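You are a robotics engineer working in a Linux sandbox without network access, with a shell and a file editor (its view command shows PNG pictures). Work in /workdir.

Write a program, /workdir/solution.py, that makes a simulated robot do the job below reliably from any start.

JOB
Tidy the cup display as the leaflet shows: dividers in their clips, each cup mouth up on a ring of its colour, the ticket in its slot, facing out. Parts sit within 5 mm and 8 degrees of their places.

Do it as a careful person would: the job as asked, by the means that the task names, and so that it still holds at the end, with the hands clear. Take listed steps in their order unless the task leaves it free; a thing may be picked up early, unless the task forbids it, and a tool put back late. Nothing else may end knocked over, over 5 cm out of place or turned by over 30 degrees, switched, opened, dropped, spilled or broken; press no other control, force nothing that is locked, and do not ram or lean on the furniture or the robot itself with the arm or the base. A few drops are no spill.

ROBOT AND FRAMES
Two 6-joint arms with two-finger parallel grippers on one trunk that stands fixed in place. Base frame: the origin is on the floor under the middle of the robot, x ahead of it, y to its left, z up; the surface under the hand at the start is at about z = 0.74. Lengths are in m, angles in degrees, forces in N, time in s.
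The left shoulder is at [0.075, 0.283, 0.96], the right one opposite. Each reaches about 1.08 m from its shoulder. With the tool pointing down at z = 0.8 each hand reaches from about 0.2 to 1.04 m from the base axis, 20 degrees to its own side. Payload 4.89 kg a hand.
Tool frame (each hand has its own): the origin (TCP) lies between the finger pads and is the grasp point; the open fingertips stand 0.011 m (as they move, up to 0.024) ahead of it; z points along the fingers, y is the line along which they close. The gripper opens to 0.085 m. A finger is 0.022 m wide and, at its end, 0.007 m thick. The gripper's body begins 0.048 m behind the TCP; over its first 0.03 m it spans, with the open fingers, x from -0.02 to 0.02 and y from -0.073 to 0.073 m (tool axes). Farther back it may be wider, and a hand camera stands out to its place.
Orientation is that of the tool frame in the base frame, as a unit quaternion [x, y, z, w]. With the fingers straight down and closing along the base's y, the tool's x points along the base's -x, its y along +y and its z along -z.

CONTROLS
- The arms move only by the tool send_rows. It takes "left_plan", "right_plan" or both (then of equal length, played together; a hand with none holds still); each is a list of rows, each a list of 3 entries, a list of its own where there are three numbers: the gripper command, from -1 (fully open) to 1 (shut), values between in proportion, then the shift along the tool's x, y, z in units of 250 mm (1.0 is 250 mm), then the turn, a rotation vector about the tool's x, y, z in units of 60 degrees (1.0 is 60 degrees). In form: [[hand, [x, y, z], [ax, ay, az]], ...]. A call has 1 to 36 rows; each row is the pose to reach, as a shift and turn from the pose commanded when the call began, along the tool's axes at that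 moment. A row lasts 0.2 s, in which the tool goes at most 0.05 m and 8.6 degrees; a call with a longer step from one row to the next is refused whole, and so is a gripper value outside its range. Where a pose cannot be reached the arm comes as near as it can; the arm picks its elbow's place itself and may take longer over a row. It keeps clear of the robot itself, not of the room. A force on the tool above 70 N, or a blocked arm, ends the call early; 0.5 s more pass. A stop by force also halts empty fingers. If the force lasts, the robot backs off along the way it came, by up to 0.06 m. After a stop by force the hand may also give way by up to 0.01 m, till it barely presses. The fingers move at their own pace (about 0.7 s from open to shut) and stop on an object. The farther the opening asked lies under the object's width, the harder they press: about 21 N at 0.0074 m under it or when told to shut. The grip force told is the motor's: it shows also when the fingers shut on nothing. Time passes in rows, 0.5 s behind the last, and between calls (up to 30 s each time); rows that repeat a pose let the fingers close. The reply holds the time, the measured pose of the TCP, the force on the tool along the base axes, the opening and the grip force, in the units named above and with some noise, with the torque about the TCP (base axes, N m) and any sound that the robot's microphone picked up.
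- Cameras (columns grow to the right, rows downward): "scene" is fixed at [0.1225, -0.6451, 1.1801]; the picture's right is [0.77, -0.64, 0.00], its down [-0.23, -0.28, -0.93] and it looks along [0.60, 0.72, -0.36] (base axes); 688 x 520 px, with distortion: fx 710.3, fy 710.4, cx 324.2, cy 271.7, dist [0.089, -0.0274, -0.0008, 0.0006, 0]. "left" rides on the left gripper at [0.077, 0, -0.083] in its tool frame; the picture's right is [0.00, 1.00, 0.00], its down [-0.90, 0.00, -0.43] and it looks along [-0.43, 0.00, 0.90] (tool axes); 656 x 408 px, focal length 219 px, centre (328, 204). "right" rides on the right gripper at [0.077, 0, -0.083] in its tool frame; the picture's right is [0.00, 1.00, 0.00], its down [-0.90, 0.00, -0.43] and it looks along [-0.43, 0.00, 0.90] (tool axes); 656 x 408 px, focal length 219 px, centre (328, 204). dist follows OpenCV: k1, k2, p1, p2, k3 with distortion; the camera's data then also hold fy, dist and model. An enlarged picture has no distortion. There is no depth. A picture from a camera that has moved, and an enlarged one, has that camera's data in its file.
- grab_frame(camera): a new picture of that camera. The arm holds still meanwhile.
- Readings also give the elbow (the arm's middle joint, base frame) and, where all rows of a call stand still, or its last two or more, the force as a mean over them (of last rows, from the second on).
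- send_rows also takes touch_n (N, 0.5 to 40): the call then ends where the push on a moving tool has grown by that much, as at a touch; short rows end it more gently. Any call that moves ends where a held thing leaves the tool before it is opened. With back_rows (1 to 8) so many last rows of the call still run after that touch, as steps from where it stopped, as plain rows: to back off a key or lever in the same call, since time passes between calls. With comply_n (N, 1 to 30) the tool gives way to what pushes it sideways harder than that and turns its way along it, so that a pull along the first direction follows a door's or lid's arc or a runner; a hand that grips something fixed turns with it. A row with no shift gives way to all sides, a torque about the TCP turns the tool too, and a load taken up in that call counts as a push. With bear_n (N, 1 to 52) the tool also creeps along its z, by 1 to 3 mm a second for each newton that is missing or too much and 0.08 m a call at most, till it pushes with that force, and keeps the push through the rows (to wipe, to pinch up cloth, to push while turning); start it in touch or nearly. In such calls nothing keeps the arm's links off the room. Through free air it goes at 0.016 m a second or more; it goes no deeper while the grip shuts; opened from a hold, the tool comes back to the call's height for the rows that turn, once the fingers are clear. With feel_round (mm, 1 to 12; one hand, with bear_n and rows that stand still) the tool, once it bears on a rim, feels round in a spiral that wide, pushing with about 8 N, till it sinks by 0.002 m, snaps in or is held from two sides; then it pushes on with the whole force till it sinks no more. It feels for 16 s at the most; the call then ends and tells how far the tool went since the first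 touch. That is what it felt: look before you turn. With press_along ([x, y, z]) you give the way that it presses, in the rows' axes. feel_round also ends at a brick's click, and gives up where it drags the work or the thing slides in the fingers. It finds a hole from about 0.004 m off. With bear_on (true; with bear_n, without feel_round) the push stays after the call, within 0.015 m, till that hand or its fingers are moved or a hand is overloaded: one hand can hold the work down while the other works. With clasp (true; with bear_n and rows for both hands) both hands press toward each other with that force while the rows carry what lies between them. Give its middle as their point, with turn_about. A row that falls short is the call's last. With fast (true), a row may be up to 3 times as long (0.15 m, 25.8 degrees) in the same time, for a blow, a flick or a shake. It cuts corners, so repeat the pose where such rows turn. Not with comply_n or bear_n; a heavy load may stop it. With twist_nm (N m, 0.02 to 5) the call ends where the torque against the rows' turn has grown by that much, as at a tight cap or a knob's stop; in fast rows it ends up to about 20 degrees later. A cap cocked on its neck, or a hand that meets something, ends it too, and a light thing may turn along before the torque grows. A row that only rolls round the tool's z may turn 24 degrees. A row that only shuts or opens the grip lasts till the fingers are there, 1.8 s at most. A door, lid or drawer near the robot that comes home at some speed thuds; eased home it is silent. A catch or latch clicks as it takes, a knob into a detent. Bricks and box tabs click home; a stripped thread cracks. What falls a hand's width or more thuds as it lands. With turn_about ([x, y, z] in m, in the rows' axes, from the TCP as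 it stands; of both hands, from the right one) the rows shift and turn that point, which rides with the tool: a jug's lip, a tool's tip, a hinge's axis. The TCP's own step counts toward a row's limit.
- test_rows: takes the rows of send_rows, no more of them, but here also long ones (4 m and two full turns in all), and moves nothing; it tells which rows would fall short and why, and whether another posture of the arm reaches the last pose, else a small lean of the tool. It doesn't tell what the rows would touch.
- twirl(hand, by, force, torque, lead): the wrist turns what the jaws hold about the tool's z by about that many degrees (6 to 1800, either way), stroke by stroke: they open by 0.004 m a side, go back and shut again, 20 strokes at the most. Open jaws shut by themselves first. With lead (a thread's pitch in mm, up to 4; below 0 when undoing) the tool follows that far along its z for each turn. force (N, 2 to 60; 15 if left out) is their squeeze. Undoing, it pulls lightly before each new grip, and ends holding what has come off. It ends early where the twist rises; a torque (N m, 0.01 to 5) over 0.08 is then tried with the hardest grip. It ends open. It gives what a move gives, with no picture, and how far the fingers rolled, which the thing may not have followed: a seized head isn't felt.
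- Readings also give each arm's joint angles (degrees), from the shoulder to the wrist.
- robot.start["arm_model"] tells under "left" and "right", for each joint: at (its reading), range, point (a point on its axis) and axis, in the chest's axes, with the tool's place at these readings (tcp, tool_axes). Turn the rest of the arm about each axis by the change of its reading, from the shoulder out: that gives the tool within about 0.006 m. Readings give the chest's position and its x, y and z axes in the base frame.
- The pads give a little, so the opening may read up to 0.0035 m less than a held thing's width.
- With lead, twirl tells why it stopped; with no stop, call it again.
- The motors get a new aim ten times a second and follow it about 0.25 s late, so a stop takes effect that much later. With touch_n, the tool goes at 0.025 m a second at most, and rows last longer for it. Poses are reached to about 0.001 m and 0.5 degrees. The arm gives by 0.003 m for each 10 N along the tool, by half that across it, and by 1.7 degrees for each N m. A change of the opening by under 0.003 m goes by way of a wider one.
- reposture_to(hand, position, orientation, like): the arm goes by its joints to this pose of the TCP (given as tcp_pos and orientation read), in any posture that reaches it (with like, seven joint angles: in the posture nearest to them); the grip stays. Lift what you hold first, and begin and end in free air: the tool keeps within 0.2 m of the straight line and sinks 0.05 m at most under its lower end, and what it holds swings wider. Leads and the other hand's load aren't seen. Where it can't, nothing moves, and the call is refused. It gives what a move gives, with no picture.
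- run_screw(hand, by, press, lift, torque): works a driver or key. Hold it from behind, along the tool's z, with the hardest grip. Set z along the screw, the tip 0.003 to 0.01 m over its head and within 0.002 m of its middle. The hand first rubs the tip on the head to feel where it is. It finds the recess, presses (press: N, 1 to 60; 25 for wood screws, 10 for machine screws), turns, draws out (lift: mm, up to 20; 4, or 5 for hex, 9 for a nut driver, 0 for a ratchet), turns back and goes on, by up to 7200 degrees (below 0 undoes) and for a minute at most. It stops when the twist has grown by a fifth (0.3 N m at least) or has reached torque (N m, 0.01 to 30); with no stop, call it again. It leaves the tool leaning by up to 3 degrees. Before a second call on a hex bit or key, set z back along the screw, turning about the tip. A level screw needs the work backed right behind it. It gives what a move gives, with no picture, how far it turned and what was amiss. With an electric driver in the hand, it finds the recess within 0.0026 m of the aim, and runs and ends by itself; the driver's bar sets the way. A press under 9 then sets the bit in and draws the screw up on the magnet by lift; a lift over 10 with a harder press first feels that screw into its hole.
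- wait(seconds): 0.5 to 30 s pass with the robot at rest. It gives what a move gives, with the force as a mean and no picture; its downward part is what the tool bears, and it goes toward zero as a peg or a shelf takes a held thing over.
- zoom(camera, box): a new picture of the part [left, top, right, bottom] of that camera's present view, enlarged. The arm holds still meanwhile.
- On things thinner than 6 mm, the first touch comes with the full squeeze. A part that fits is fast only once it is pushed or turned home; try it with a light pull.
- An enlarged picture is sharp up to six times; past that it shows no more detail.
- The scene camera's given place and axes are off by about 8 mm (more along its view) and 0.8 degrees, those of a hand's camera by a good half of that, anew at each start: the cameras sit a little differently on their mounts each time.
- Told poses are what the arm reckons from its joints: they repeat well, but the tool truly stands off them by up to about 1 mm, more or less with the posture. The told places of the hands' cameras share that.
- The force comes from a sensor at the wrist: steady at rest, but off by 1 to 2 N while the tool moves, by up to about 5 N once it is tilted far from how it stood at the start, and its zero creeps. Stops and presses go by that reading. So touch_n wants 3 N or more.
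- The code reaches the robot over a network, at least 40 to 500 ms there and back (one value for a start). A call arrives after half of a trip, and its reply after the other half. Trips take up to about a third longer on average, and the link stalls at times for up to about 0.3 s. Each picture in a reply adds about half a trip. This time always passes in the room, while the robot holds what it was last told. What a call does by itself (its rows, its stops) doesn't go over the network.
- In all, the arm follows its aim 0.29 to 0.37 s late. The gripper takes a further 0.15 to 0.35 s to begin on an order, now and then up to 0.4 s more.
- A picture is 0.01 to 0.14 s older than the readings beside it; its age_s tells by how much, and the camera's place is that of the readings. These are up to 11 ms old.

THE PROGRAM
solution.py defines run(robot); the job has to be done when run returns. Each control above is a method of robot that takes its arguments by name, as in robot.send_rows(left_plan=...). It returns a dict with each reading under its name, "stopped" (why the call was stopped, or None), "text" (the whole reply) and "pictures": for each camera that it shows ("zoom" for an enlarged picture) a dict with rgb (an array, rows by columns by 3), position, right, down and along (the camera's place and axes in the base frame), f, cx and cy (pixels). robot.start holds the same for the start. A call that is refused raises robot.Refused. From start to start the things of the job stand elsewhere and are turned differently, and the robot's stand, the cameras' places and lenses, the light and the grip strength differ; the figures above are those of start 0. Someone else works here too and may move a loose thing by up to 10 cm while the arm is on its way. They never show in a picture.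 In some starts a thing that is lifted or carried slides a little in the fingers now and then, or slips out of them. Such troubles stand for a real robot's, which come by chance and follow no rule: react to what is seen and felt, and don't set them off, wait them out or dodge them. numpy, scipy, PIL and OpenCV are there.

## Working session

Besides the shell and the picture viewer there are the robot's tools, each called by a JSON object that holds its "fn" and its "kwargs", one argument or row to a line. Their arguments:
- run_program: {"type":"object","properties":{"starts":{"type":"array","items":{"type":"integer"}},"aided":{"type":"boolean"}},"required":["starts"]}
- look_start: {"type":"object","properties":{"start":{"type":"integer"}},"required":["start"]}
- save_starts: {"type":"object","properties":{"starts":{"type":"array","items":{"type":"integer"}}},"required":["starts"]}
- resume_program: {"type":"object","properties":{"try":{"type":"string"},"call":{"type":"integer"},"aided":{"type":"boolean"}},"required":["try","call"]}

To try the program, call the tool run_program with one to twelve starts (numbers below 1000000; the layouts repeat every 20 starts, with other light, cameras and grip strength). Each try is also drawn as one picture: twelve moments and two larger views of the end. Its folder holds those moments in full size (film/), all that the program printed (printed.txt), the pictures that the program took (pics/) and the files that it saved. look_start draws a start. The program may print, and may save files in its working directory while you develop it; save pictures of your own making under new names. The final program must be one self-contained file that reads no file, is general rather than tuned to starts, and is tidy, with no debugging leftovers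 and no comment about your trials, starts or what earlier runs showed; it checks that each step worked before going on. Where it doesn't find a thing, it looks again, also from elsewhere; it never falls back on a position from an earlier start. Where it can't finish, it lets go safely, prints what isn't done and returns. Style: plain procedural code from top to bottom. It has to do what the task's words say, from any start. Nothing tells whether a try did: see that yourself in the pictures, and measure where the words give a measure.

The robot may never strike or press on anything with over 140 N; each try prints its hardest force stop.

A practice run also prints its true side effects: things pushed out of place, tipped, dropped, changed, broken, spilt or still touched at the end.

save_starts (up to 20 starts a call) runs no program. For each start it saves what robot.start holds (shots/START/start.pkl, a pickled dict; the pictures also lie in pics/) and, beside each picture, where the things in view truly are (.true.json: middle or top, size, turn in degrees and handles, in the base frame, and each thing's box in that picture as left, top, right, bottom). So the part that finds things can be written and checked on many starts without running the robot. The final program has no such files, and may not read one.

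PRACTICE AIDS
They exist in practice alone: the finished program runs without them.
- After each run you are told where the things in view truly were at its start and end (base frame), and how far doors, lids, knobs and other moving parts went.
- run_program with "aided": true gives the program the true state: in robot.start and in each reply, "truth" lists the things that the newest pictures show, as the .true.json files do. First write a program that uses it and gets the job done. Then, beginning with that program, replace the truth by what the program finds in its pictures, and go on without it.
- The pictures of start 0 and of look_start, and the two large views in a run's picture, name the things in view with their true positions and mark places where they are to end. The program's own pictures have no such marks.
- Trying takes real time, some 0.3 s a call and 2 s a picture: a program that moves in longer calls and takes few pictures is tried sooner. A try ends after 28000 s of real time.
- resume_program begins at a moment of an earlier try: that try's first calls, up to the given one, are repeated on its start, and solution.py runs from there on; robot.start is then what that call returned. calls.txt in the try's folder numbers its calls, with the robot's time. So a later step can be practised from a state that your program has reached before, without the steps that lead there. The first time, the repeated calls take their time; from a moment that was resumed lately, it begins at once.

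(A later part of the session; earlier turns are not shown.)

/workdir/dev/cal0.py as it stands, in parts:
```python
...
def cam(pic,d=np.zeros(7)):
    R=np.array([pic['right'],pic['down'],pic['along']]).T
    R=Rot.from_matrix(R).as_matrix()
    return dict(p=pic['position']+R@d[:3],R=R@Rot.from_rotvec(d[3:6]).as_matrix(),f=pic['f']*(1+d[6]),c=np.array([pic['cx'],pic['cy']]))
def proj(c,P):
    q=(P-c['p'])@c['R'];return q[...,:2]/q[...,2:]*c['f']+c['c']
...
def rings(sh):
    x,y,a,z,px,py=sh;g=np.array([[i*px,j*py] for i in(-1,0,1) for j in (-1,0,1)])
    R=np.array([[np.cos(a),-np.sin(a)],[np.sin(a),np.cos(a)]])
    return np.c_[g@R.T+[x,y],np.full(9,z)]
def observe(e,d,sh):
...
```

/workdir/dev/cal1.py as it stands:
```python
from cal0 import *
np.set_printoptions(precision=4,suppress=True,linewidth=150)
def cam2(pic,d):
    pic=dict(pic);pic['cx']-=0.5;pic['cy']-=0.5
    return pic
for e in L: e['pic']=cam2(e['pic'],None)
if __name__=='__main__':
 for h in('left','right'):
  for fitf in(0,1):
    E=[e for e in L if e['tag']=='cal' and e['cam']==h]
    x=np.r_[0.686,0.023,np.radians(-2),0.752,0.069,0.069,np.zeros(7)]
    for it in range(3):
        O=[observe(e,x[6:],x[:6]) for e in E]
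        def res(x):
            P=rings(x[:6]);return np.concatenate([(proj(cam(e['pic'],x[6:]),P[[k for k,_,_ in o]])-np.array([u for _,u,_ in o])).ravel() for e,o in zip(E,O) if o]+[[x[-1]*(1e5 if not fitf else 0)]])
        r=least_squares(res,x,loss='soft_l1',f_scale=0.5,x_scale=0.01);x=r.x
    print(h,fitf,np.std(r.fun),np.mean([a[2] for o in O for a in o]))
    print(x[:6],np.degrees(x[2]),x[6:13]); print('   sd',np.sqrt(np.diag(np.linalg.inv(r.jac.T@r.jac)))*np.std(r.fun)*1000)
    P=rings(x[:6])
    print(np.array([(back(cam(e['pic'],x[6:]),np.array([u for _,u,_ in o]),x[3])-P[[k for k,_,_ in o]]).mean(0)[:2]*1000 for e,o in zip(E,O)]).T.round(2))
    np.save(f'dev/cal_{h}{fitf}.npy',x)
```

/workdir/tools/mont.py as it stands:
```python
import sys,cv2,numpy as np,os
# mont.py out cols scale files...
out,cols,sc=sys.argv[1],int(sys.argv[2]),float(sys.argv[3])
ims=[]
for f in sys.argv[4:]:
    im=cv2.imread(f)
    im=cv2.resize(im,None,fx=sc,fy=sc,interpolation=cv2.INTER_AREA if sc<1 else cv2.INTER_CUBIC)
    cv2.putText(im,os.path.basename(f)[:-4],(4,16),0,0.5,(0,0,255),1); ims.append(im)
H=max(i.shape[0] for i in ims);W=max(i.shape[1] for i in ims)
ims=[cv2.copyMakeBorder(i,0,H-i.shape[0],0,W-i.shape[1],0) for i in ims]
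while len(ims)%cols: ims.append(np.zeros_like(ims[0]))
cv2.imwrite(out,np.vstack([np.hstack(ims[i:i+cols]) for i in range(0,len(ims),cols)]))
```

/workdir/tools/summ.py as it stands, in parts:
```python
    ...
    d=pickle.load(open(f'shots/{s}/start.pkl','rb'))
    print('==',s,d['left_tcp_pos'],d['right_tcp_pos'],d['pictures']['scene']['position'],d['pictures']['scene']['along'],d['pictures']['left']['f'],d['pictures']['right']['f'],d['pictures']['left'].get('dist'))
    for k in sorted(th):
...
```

```bash
cd /workdir; cut -c1-170 runs/006_start0/printed.txt | sed -n 10,34p; P=runs/006_start0/pics; python3 tools/mont.py view/a.png 4 0.75 $(ls $P/*zoom.png | tail -8)
cat > dev/outline.py <<'E'
from cal0 import *
L=pickle.load(open('runs/006_start0/log.pkl','rb'))
x=np.load('cal_left0.npy');ims=[]
for k,e in enumerate([e for e in L if e['tag']=='outline'][:6]):
    pic=dict(e['pic']);pic['cx']-=.5;pic['cy']-=.5;c=cam(pic,x[6:]);r=e['read']
    R=Rot.from_quat(r['right_orientation']).as_matrix();p=np.array(r['right_tcp_pos'])-[0.0017,0.0005,0]
    res=0.0003;A,B=np.meshgrid(np.arange(-0.1,0.1,res),np.arange(-0.14,0.04,res))
    Q=np.stack([0*A,A,B],-1) if k<5 else np.stack([A,0*A,B],-1)
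    uv=proj(c,Q@R.T+p).astype(np.float32);im=cv2.remap(pic['rgb'][:,:,::-1].copy(),uv[...,0],uv[...,1],cv2.INTER_CUBIC)
    im=(255*(im/255.)**0.5).astype(np.uint8);ov=im.copy()
    for m in range(-140,101,10):
        i=int((m/1000+0.1)/res);j=int((m/1000+0.14)/res)
        cv2.line(ov,(i,0),(i,999),(0,255,255));cv2.line(ov,(0,j),(999,j),(0,255,255))
        for o in(im,ov):cv2.putText(o,str(m),(i-12,12),0,0.35,(0,0,255));cv2.putText(o,str(m),(0,j+4),0,0.4,(0,0,255))
    ims.append(cv2.addWeighted(im,0.75,ov,0.25,0))
cv2.imwrite('../view/b.png',np.vstack([np.hstack(ims[:3]),np.hstack(ims[3:])]))
E
cd dev; python3 outline.py
```

```text
 left t 30.2 [0.5168, 0.3298, 0.9052] [0.0, 1.0, -0.002, -0.001] F [0.4, -1.2, 0.4] T [0.19, 0.06, 0.03] w 0.0751 0.1 | None
 left t 32.1 [0.5169, 0.3298, 0.805] [0.0, 1.0, -0.001, -0.001] F [0.4, -0.4, 0.3] T [0.05, 0.06, 0.03] w 0.0751 0.1 | None
grip left t 35.0 [0.517, 0.33, 0.8051] [0.0, 1.0, -0.001, -0.001] F [0.5, 0.7, 2.3] T [-0.06, 0.02, 0.02] w 0.0508 2.3 | None
grip left t 36.8 [0.517, 0.3299, 0.805] [0.0, 1.0, -0.002, -0.001] F [0.6, 0.4, 2.2] T [-0.03, 0.05, 0.02] w 0.0508 2.0 | None
 left t 38.0 [0.5166, 0.3301, 0.8351] [0.0, 1.0, -0.001, -0.001] F [0.4, 0.1, 0.1] T [0.0, 0.05, 0.0] w 0.0508 2.5 | None
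   TRUTH orange paper cup [0.518, 0.33, 0.802] 115.0 0 [0.77, 0.833] [0.057, 0.057, 0.063]
 left t 40.3 [0.5168, 0.3302, 0.8052] [0.0, 1.0, -0.002, -0.001] F [0.9, 0.0, 0.7] T [0.0, 0.12, 0.0] w 0.0508 2.2 | None
 left t 42.1 [0.5168, 0.3302, 0.8052] [0.0, 1.0, -0.002, -0.001] F [0.9, -0.2, 0.6] T [0.03, 0.13, 0.02] w 0.0705 0.1 | None
   TRUTH orange paper cup [0.518, 0.33, 0.771] 115.0 0 [0.74, 0.803] [0.057, 0.057, 0.063]
 left t 44.0 [0.5168, 0.3302, 0.8052] [0.0, 1.0, -0.002, -0.001] F [0.6, 0.0, 0.9] T [-0.01, 0.1, 0.01] w 0.0705 0.0 | None
grip left t 46.7 [0.5168, 0.33, 0.8062] [0.0, 1.0, -0.002, -0.001] F [-0.3, 0.2, 3.5] T [-0.06, 0.01, 0.0] w 0.0476 5.2 | None
grip left t 48.5 [0.5169, 0.33, 0.8062] [0.0, 1.0, -0.002, -0.001] F [0.0, 0.1, 3.5] T [-0.04, 0.05, -0.01] w 0.0476 5.3 | None
 left t 49.7 [0.5167, 0.33, 0.8348] [0.0, 1.0, -0.002, -0.001] F [0.2, 0.1, 0.2] T [-0.02, 0.05, -0.02] w 0.0476 4.9 | None
   TRUTH orange paper cup [0.518, 0.33, 0.8] 114.0 0 [0.768, 0.831] [0.057, 0.057, 0.063]
 left t 52.0 [0.5173, 0.3302, 0.8058] [0.0, 1.0, -0.002, -0.001] F [0.7, -0.2, 3.6] T [0.04, 0.11, 0.02] w 0.0476 4.5 | None
 left t 54.0 [0.5169, 0.3302, 0.8048] [0.0, 1.0, -0.002, -0.001] F [0.5, -0.1, 0.5] T [0.02, 0.07, 0.02] w 0.0699 0.1 | None
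   TRUTH orange paper cup [0.518, 0.33, 0.771] 114.0 0 [0.74, 0.803] [0.057, 0.057, 0.063]
 left t 55.9 [0.5169, 0.3302, 0.8048] [0.0, 1.0, -0.002, -0.001] F [0.5, 0.0, 0.3] T [0.0, 0.09, 0.02] w 0.0699 0.0 | None
grip left t 58.9 [0.5173, 0.3302, 0.807] [0.0, 1.0, -0.001, 0.001] F [-1.0, 0.1, 6.1] T [0.0, 0.02, 0.0] w 0.0391 10.2 | None
     ['heard: crack']
grip left t 60.7 [0.5174, 0.3302, 0.807] [0.0, 1.0, -0.001, 0.001] F [-0.6, -0.2, 6.1] T [0.04, 0.03, 0.01] w 0.0389 9.6 | None
 left t 61.9 [0.5169, 0.3296, 0.8347] [0.0, 1.0, -0.001, 0.0] F [0.5, -0.1, -0.4] T [-0.01, 0.08, 0.01] w 0.0383 8.9 | None
   TRUTH orange paper cup [0.518, 0.33, 0.799] 113.0 0 [0.768, 0.831] [0.057, 0.057, 0.063]
 left t 64.2 [0.517, 0.3295, 0.8067] [0.0, 1.0, -0.001, 0.001] F [-0.6, 0.1, 6.3] T [0.04, 0.08, 0.01] w 0.0383 9.1 | None
 left t 66.6 [0.5171, 0.3295, 0.8068] [0.0, 1.0, -0.001, 0.001] F [0.5, 0.0, 0.9] T [0.03, 0.08, 0.01] w 0.0699 0.0 | NoneTraceback (most recent call last):
  File "/workdir/dev/outline.py", line 6, in <module>
    R=Rot.from_quat(r['right_orientation']).as_matrix();p=np.array(r['right_tcp_pos'])-[0.0017,0.0005,0]
                    ~^^^^^^^^^^^^^^^^^^^^^
KeyError: 'right_orientation'
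```

View /workdir/view/a.png

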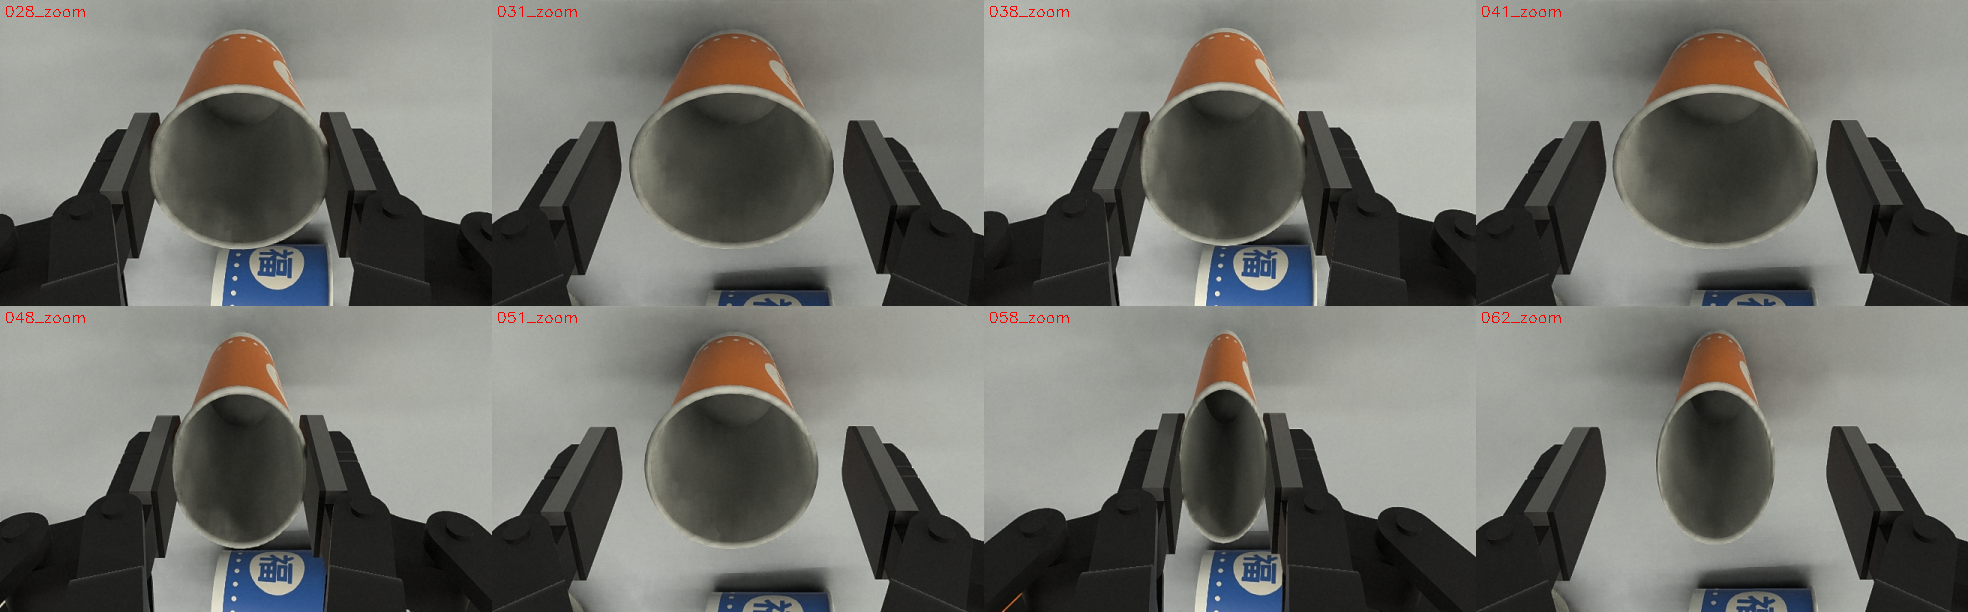

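View /workdir/view/b.png

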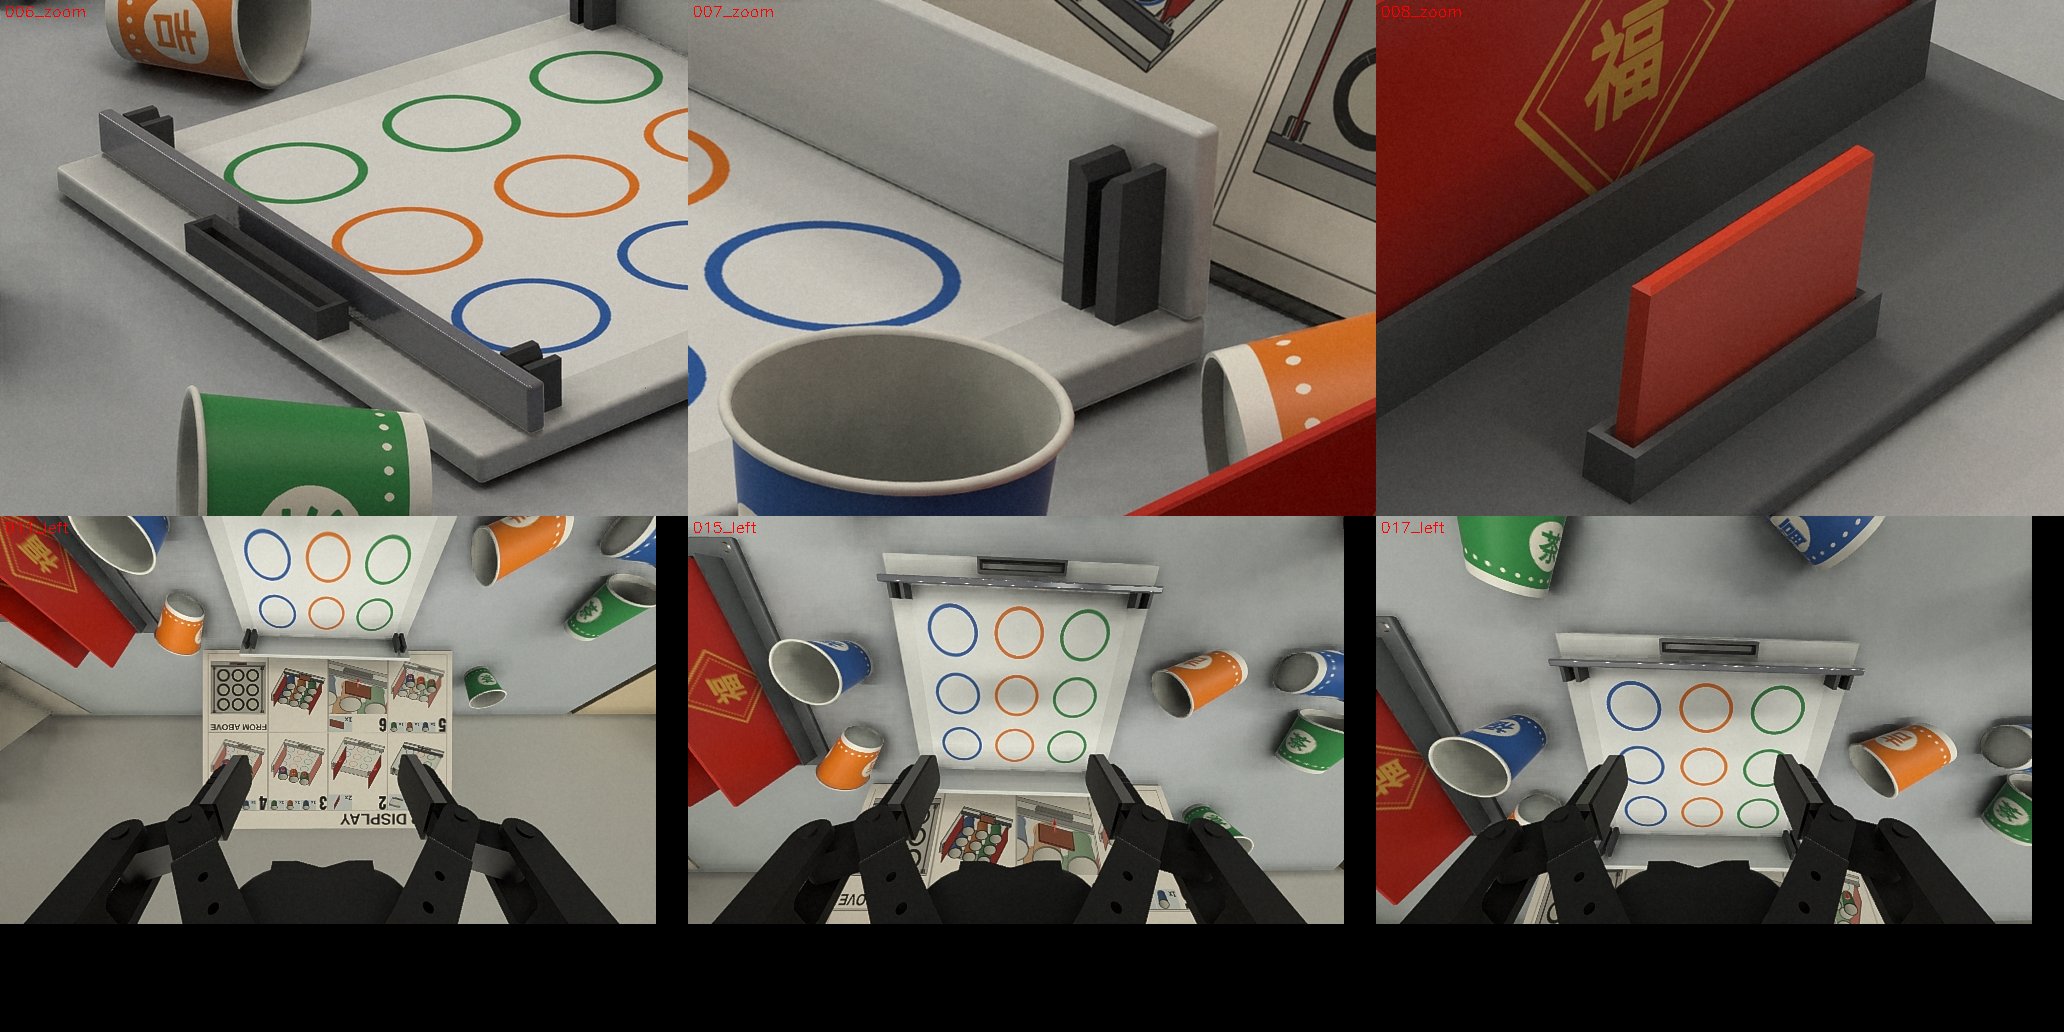

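```bash
cd /workdir/dev; sed -i "s|R=Rot.from_quat(r\['right_orientation'\]).as_matrix();p=np.array(r\['right_tcp_pos'\])-\[0.0017,0.0005,0\]|R=Rot.from_euler('z',90 if k<5 else 0,degrees=True).as_matrix()@np.diag([-1,1,-1.]);p=np.array([0.5,-0.15,0.95])-[0.0017,0.0005,0]|" outline.py; python3 outline.py; python3 -c "
import pickle
L=pickle.load(open('runs/006_start0/log.pkl','rb'));print({k:v for k,v in L[0]['read'].items() if k!='truth'})"; cut -c1-170 ../runs/006_start0/printed.txt | head -9
```

```text
{'stopped': None, 'text': '1.86 times; it has an f, cx and cy of its own', '1.86 times; it has an f, cx and cy of its own': ''}
 right t 3.3 [0.4998, -0.1502, 0.9499] [-0.706, 0.708, -0.002, -0.002] F [-0.1, 0.2, 0.0] T [0.01, 0.0, 0.01] w 0.0853 0.0 | None
 left t 7.1 [0.4998, 0.2003, 1.0002] [0.598, 0.599, -0.375, 0.379] F [1.3, -1.3, -3.1] T [-0.33, 0.07, -0.13] w 0.0853 0.0 | None
 right t 8.8 [0.4999, -0.1503, 0.9499] [-0.706, 0.708, -0.002, -0.002] F [-0.1, 0.1, -0.1] T [0.0, -0.02, -0.01] w 0.0853 0.0 | None
 right t 11.3 [0.4999, -0.1503, 0.9499] [-0.706, 0.708, -0.002, -0.002] F [0.0, 0.1, -0.1] T [0.01, -0.02, 0.0] w 0.0621 0.2 | None
 right t 13.8 [0.4999, -0.1503, 0.9499] [-0.706, 0.708, -0.002, -0.002] F [-0.1, 0.1, -0.2] T [0.01, -0.02, 0.01] w 0.0499 0.0 | None
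 right t 16.3 [0.4999, -0.1503, 0.9499] [-0.706, 0.708, -0.002, -0.002] F [-0.2, 0.0, -0.6] T [0.02, -0.05, 0.0] w 0.0252 0.1 | None
 right t 18.8 [0.4999, -0.1503, 0.9499] [-0.706, 0.708, -0.002, -0.002] F [-0.3, 0.1, -0.4] T [-0.01, -0.05, 0.01] w 0.0 16.0 | None
 right t 23.0 [0.4998, -0.1503, 0.95] [0.002, 1.0, -0.002, 0.0] F [-0.3, 0.2, 0.0] T [-0.02, -0.03, -0.01] w 0.0853 0.0 | None
 right t 26.4 [0.4497, -0.3995, 1.0999] [0.001, 1.0, 0.001, 0.002] F [-0.5, 0.1, -0.7] T [-0.01, -0.06, -0.02] w 0.0853 0.1 | None
```

View /workdir/view/b.png

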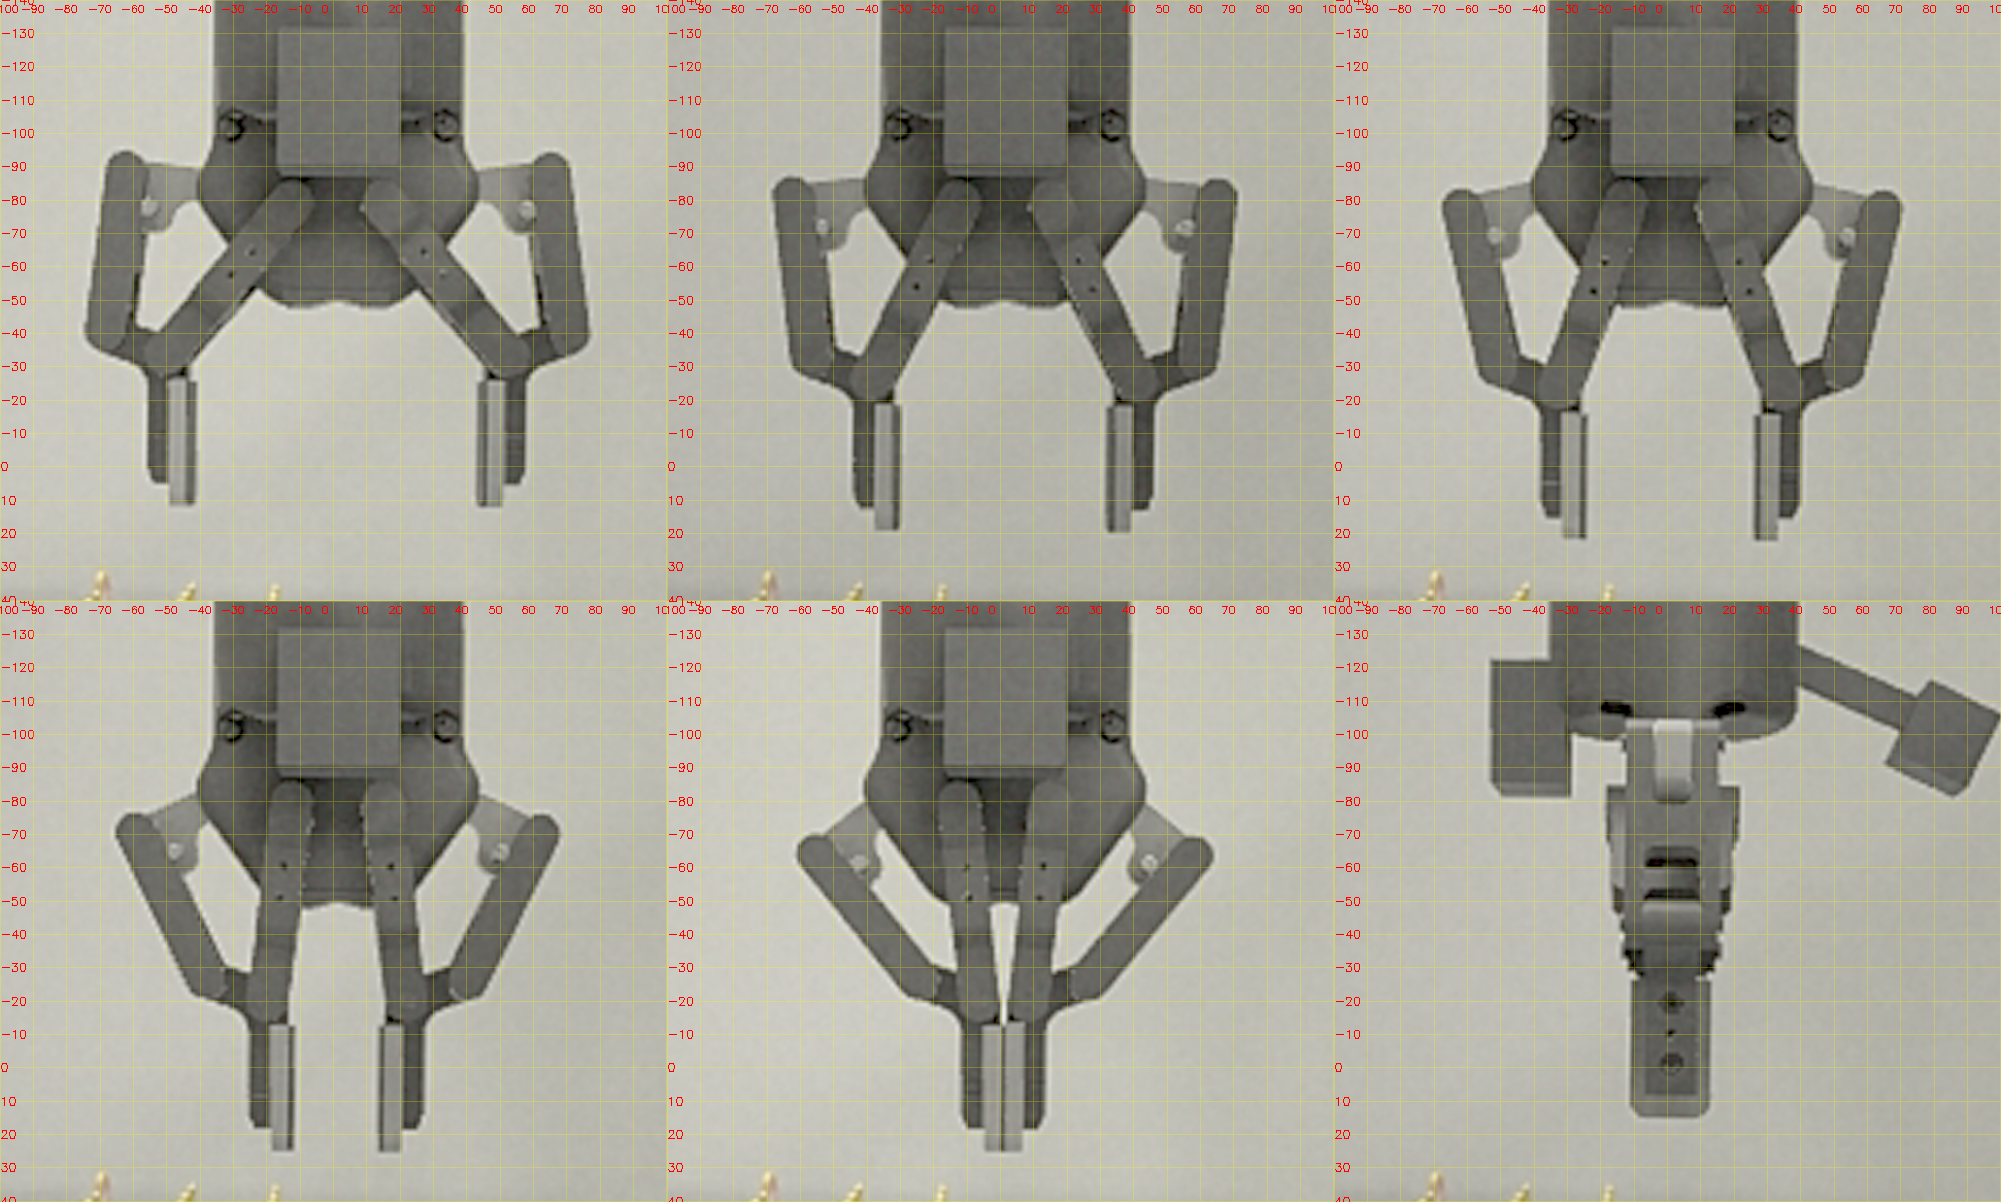

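```bash
cd /workdir/dev; cat > mount.py <<'E'
from cal0 import *
import re
np.set_printoptions(precision=2,suppress=True,linewidth=150)
lines=[l for l in open('runs/004_start0/printed.txt') if re.match(r' (left|right) t',l)]
rd=[]
for l in lines:
    a=re.findall(r'\[[^\]]*\]',l);rd.append((l.split()[0],np.array(eval(a[0])),Rot.from_quat(eval(a[1])).as_matrix()))
for e in L:
    if e['cam']=='scene' or e['tag'] not in('cal','rack'):continue
    c=cam(e['pic'])
    h,p,R=min([r for r in rd if r[0]==e['cam']],key=lambda r:np.linalg.norm(r[1]+r[2]@[0.077,0,-0.083]-c['p'])+np.linalg.norm(r[2][:,1]-c['R'][:,0]))
    print(h,R.T@(c['p']-p)*1000,'world',(c['p']-p-R@[0.077,0,-0.083])*1000,Rot.from_matrix(R.T@c['R']).as_euler('zyx',degrees=True))
for s in range(6):
    d=pickle.load(open(f'../shots/{s}/start.pkl','rb'))
    print(s,[(d['pictures'][h]['position']-d[h+'_tcp_pos'])*1000 for h in('left','right')],[d['pictures'][h]['along']*100 for h in('left','right')])
E
python3 mount.py
cat > cupdim.py <<'E'
from cal1 import *
x=np.load('cal_left0.npy')
E=[e for e in L if e['tag']=='cup']
# manual check of cup dims by overlay
def circle(c,T,h,r):
    a=np.linspace(0,2*np.pi,60);P=np.c_[r*np.cos(a),r*np.sin(a),np.full(60,h)];return proj(c,P@T[0].T+T[1])
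ims=[]
for k,e in enumerate(E):
    c=cam(e['pic'],x[6:]);im=cv2.resize(e['pic']['rgb'][:,:,::-1],None,fx=3,fy=3,interpolation=cv2.INTER_CUBIC)
    if k<2: T=(Rot.from_euler('YZ',[0,0]).as_matrix()@Rot.from_euler('z',-64.5,degrees=True).as_matrix()@Rot.from_euler('y',83,degrees=True).as_matrix(),np.array([0.6652,0.2138,0.7645]))
    else: T=(np.eye(3),np.array([0.5168,0.3297,0.771]))
    for h,r in((-0.0315,0.021),(-0.0245,0.0217),(0.030,0.0285),(0.030,0.026)):
        for p in circle(c,T,h,r): cv2.circle(im,(int(p[0]*3+1.5),int(p[1]*3+1.5)),1,(255,0,255),-1)
    m=proj(c,T[1])*3;x0=int(np.clip(m[0]-450,0,1968-900));y0=int(np.clip(m[1]-400,0,1224-800));ims.append(im[y0:y0+800,x0:x0+900])
cv2.imwrite('../view/a.png',np.vstack([np.hstack(ims[:2]),np.hstack(ims[2:])]))
E
python3 cupdim.py
```

```text
left [ 77.8   0.4 -82.9] world [-0.8  0.4 -0.1] [ 90.08 -25.54   0.07]
left [ 78.05  -0.1  -82.94] world [-1.   -0.1  -0.33] [ 90.08 -25.58   0.06]
left [ 76.52   1.34 -82.89] world [-1.34  0.48 -0.11] [ 90.1  -25.47   0.12]
left [ 75.39   0.27 -83.11] world [-1.48  0.57  0.37] [ 90.05 -25.36   0.05]
left [ 77.4    1.26 -83.36] world [-1.33  0.34 -0.05] [ 89.96 -25.42   0.07]
left [ 78.1   -0.46 -83.19] world [-1.17  0.15 -0.27] [ 90.03 -25.58  -0.01]
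left [ 77.08  -1.24 -82.71] world [-1.24  0.08 -0.29] [ 90.07 -25.58  -0.14]
left [ 75.89  -1.06 -83.04] world [-1.53  0.09  0.04] [ 90.1  -25.39  -0.03]
left [ 77.52  -0.98 -82.72] world [-1.1   0.05 -0.32] [ 90.01 -25.53   0.03]
right [ 76.8   0.1 -82.9] world [ 0.2  0.1 -0.1] [ 90.04 -25.59   0.05]
right [ 76.4    0.34 -82.99] world [0.59 0.34 0.14] [ 90.02 -25.45   0.13]
right [ 76.47  -0.18 -82.82] world [ 0.18  0.53 -0.18] [ 90.13 -25.45   0.13]
right [ 77.06  -0.49 -82.83] world [ 0.32  0.34 -0.23] [ 90.14 -25.45   0.11]
right [ 76.75  -0.27 -82.78] world [ 0.4   0.14 -0.09] [ 90.05 -25.53   0.06]
right [ 76.83   0.07 -82.84] world [ 0.23 -0.05 -0.06] [ 90.05 -25.6    0.04]
right [ 77.35   0.24 -82.97] world [ 0.23  0.35 -0.03] [ 90.14 -25.62  -0.09]
right [ 77.5   -0.33 -82.86] world [ 0.17  0.58 -0.14] [ 90.02 -25.45  -0.06]
right [ 76.69   0.05 -83.15] world [ 0.15 -0.31  0.05] [ 90.   -25.42  -0.05]
right [ 77.53   0.42 -82.98] world [ 0.21  0.63 -0.13] [ 90.03 -25.6    0.08]
right [ 76.57   0.65 -83.01] world [0.43 0.65 0.01] [ 90.13 -25.56   0.08]
right [ 76.5    0.3  -82.86] world [ 0.5   0.3  -0.14] [ 89.99 -25.45   0.01]
right [ 76.9    0.31 -82.92] world [ 0.29  0.15 -0.07] [ 89.98 -25.58  -0.02]
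right [ 76.64  -0.   -82.92] world [ 0.06  0.35 -0.08] [ 90.17 -25.44   0.14]
0 [array([-77.9,  -0.1,  82.7]), array([-76.3,   0.2,  83.2])] [array([ 43.1 ,  -0.08, -90.23]), array([ 43.18,  -0.1 , -90.2 ])]
1 [array([-76.8,  -1.2,  82.8]), array([-77.4,   0.4,  82.9])] [array([ 43.15,  -0.09, -90.21]), array([ 43.04,   0.05, -90.26])]
2 [array([-77.2,  -1.3,  82.9]), array([-77.2,   0.4,  83.2])] [array([ 42.99,  -0.04, -90.29]), array([ 42.95,  -0.03, -90.31])]
3 [array([-78.3,   0.1,  83.2]), array([-76.5,   0.4,  83.3])] [array([ 43.13,   0.05, -90.22]), array([ 43.07,  -0.03, -90.25])]
4 [array([-76.3,  -1.4,  83.1]), array([-76.9,   0. ,  83. ])] [array([ 42.95,   0.04, -90.31]), array([ 43.06,   0.08, -90.26])]
5 [array([-75.8,   0.5,  83. ]), array([-76.8,  -0.6,  83.1])] [array([ 43.08,  -0.02, -90.25]), array([ 42.95,  -0.05, -90.31])]
```

View /workdir/view/a.png

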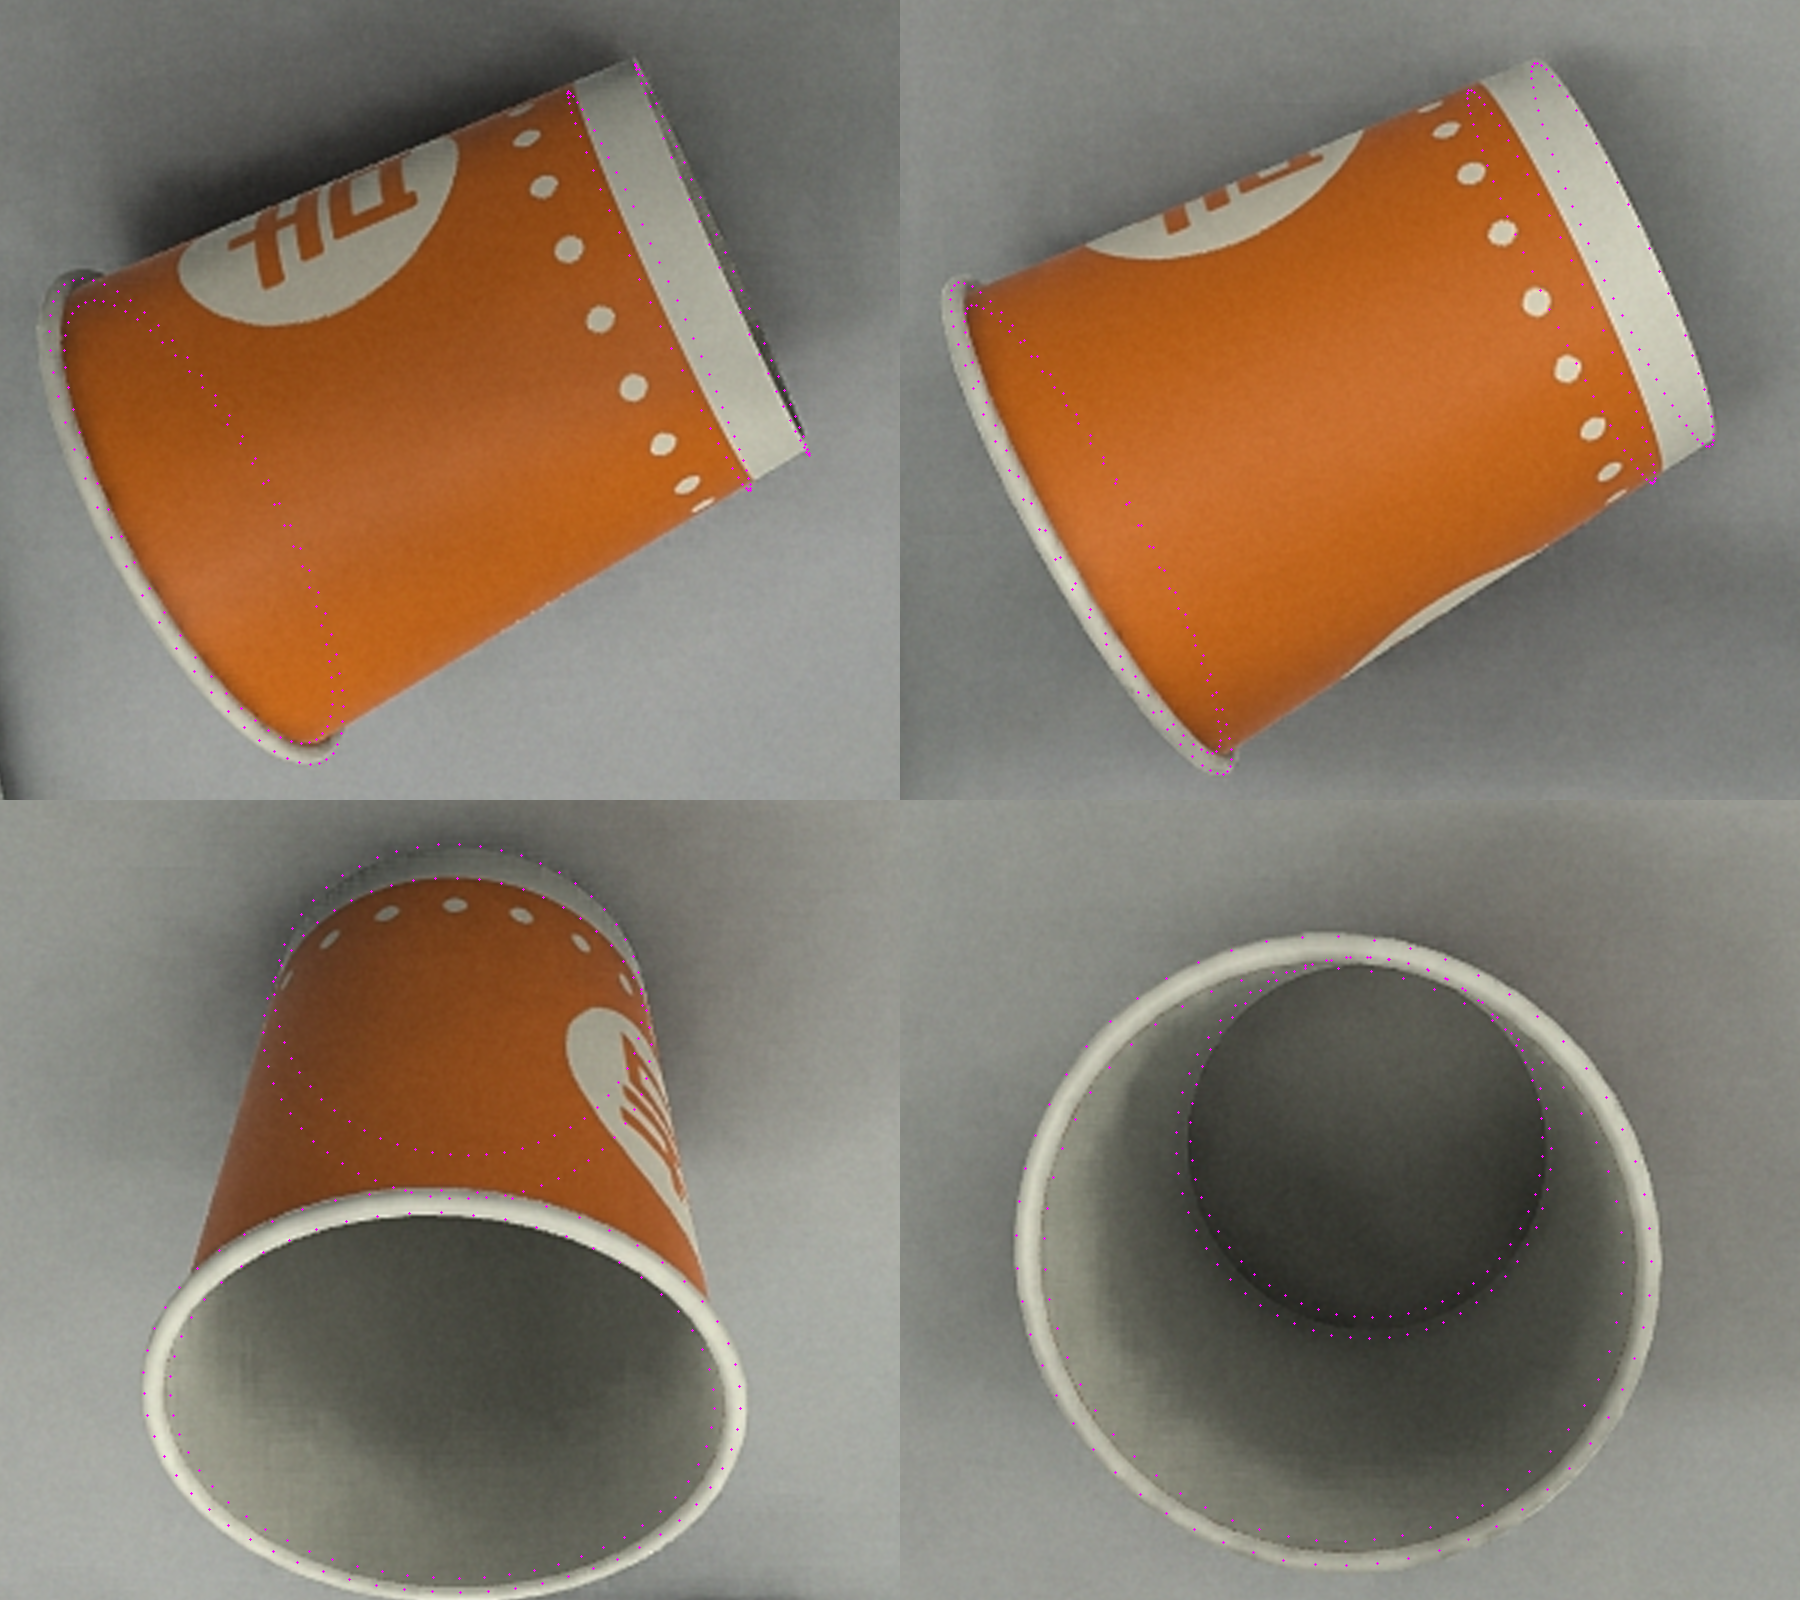

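```bash
cd /workdir/dev; cat > cal2.py <<'E'
from cal1 import *
import re
lines=[l for l in open('runs/004_start0/printed.txt') if re.match(r' (left|right) t',l)]
rd=[]
for l in lines:
    a=re.findall(r'\[[^\]]*\]',l);rd.append((l.split()[0],np.array(eval(a[0])),Rot.from_quat(eval(a[1])).as_matrix()))
s,c_=np.sin(np.radians(25.5)),np.cos(np.radians(25.5))
M=np.array([[0,1,0],[-c_,0,-s],[-s,0,c_]]).T
for h in('left','right'):
  for mode in('cam','tcp_camR','tcp_quat','mix'):
    E=[]
    for e in L:
        if e['tag']!='cal' or e['cam']!=h:continue
        c=cam(e['pic']);_,p,R=min([r for r in rd if r[0]==e['cam']],key=lambda r:np.linalg.norm(r[1]+r[2]@[0.077,0,-0.083]-c['p'])+np.linalg.norm(r[2][:,1]-c['R'][:,0]))
        pic=dict(e['pic'])
        if mode!='cam':
            Rt=R if mode=='tcp_quat' else c['R']@M.T
            if mode=='mix':Rt=Rot.from_matrix([R,Rt]).mean().as_matrix()
            pic['position']=p+Rt@[0.077,0,-0.083];pic['right'],pic['down'],pic['along']=(Rt@M).T
        E.append(dict(pic=pic))
    x=np.r_[0.686,0.023,np.radians(-2),0.752,0.067,0.067,np.zeros(7)]
    for it in range(3):
        O=[observe(e,x[6:],x[:6]) for e in E]
        def res(x):
            P=rings(x[:6]);return np.concatenate([(proj(cam(e['pic'],x[6:]),P[[k for k,_,_ in o]])-np.array([u for _,u,_ in o])).ravel() for e,o in zip(E,O) if o]+[np.r_[x[-1],x[4:6]-0.067]*1e5])
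        r=least_squares(res,x,loss='soft_l1',f_scale=0.5,x_scale=0.01);x=r.x
    print(h,mode,round(np.std(r.fun),3),x[[0,1,3]],round(np.degrees(x[2]),2),x[6:12])
E
python3 cal2.py
```

```text
left cam 0.105 [0.686  0.0224 0.7516] -2.57 [ 0.0023  0.0016 -0.0073  0.0006 -0.0014  0.0085]
left tcp_camR 0.079 [0.6872 0.0223 0.7518] -1.93 [ 0.001   0.0016 -0.0073 -0.      0.0053 -0.0007]
left tcp_quat 0.144 [0.6869 0.0224 0.7516] -1.94 [ 0.0014  0.0013 -0.0072 -0.0005  0.0037 -0.0003]
left mix 0.101 [0.687  0.0224 0.7517] -1.94 [ 0.0012  0.0015 -0.0073 -0.0003  0.0045 -0.0004]
right cam 0.093 [0.6877 0.0229 0.7521] -2.07 [-0.0007 -0.0013  0.0028 -0.0019  0.0072  0.007 ]
right tcp_camR 0.089 [0.6873 0.0226 0.7525] -2.17 [-0.0008 -0.0007  0.0026 -0.0006  0.0062  0.0083]
right tcp_quat 0.176 [0.6871 0.0228 0.752 ] -1.8 [-0.0014 -0.0017  0.0029 -0.0031  0.0097  0.0042]
right mix 0.116 [0.6872 0.0227 0.7522] -1.98 [-0.0011 -0.0012  0.0028 -0.0019  0.008   0.0061]
```

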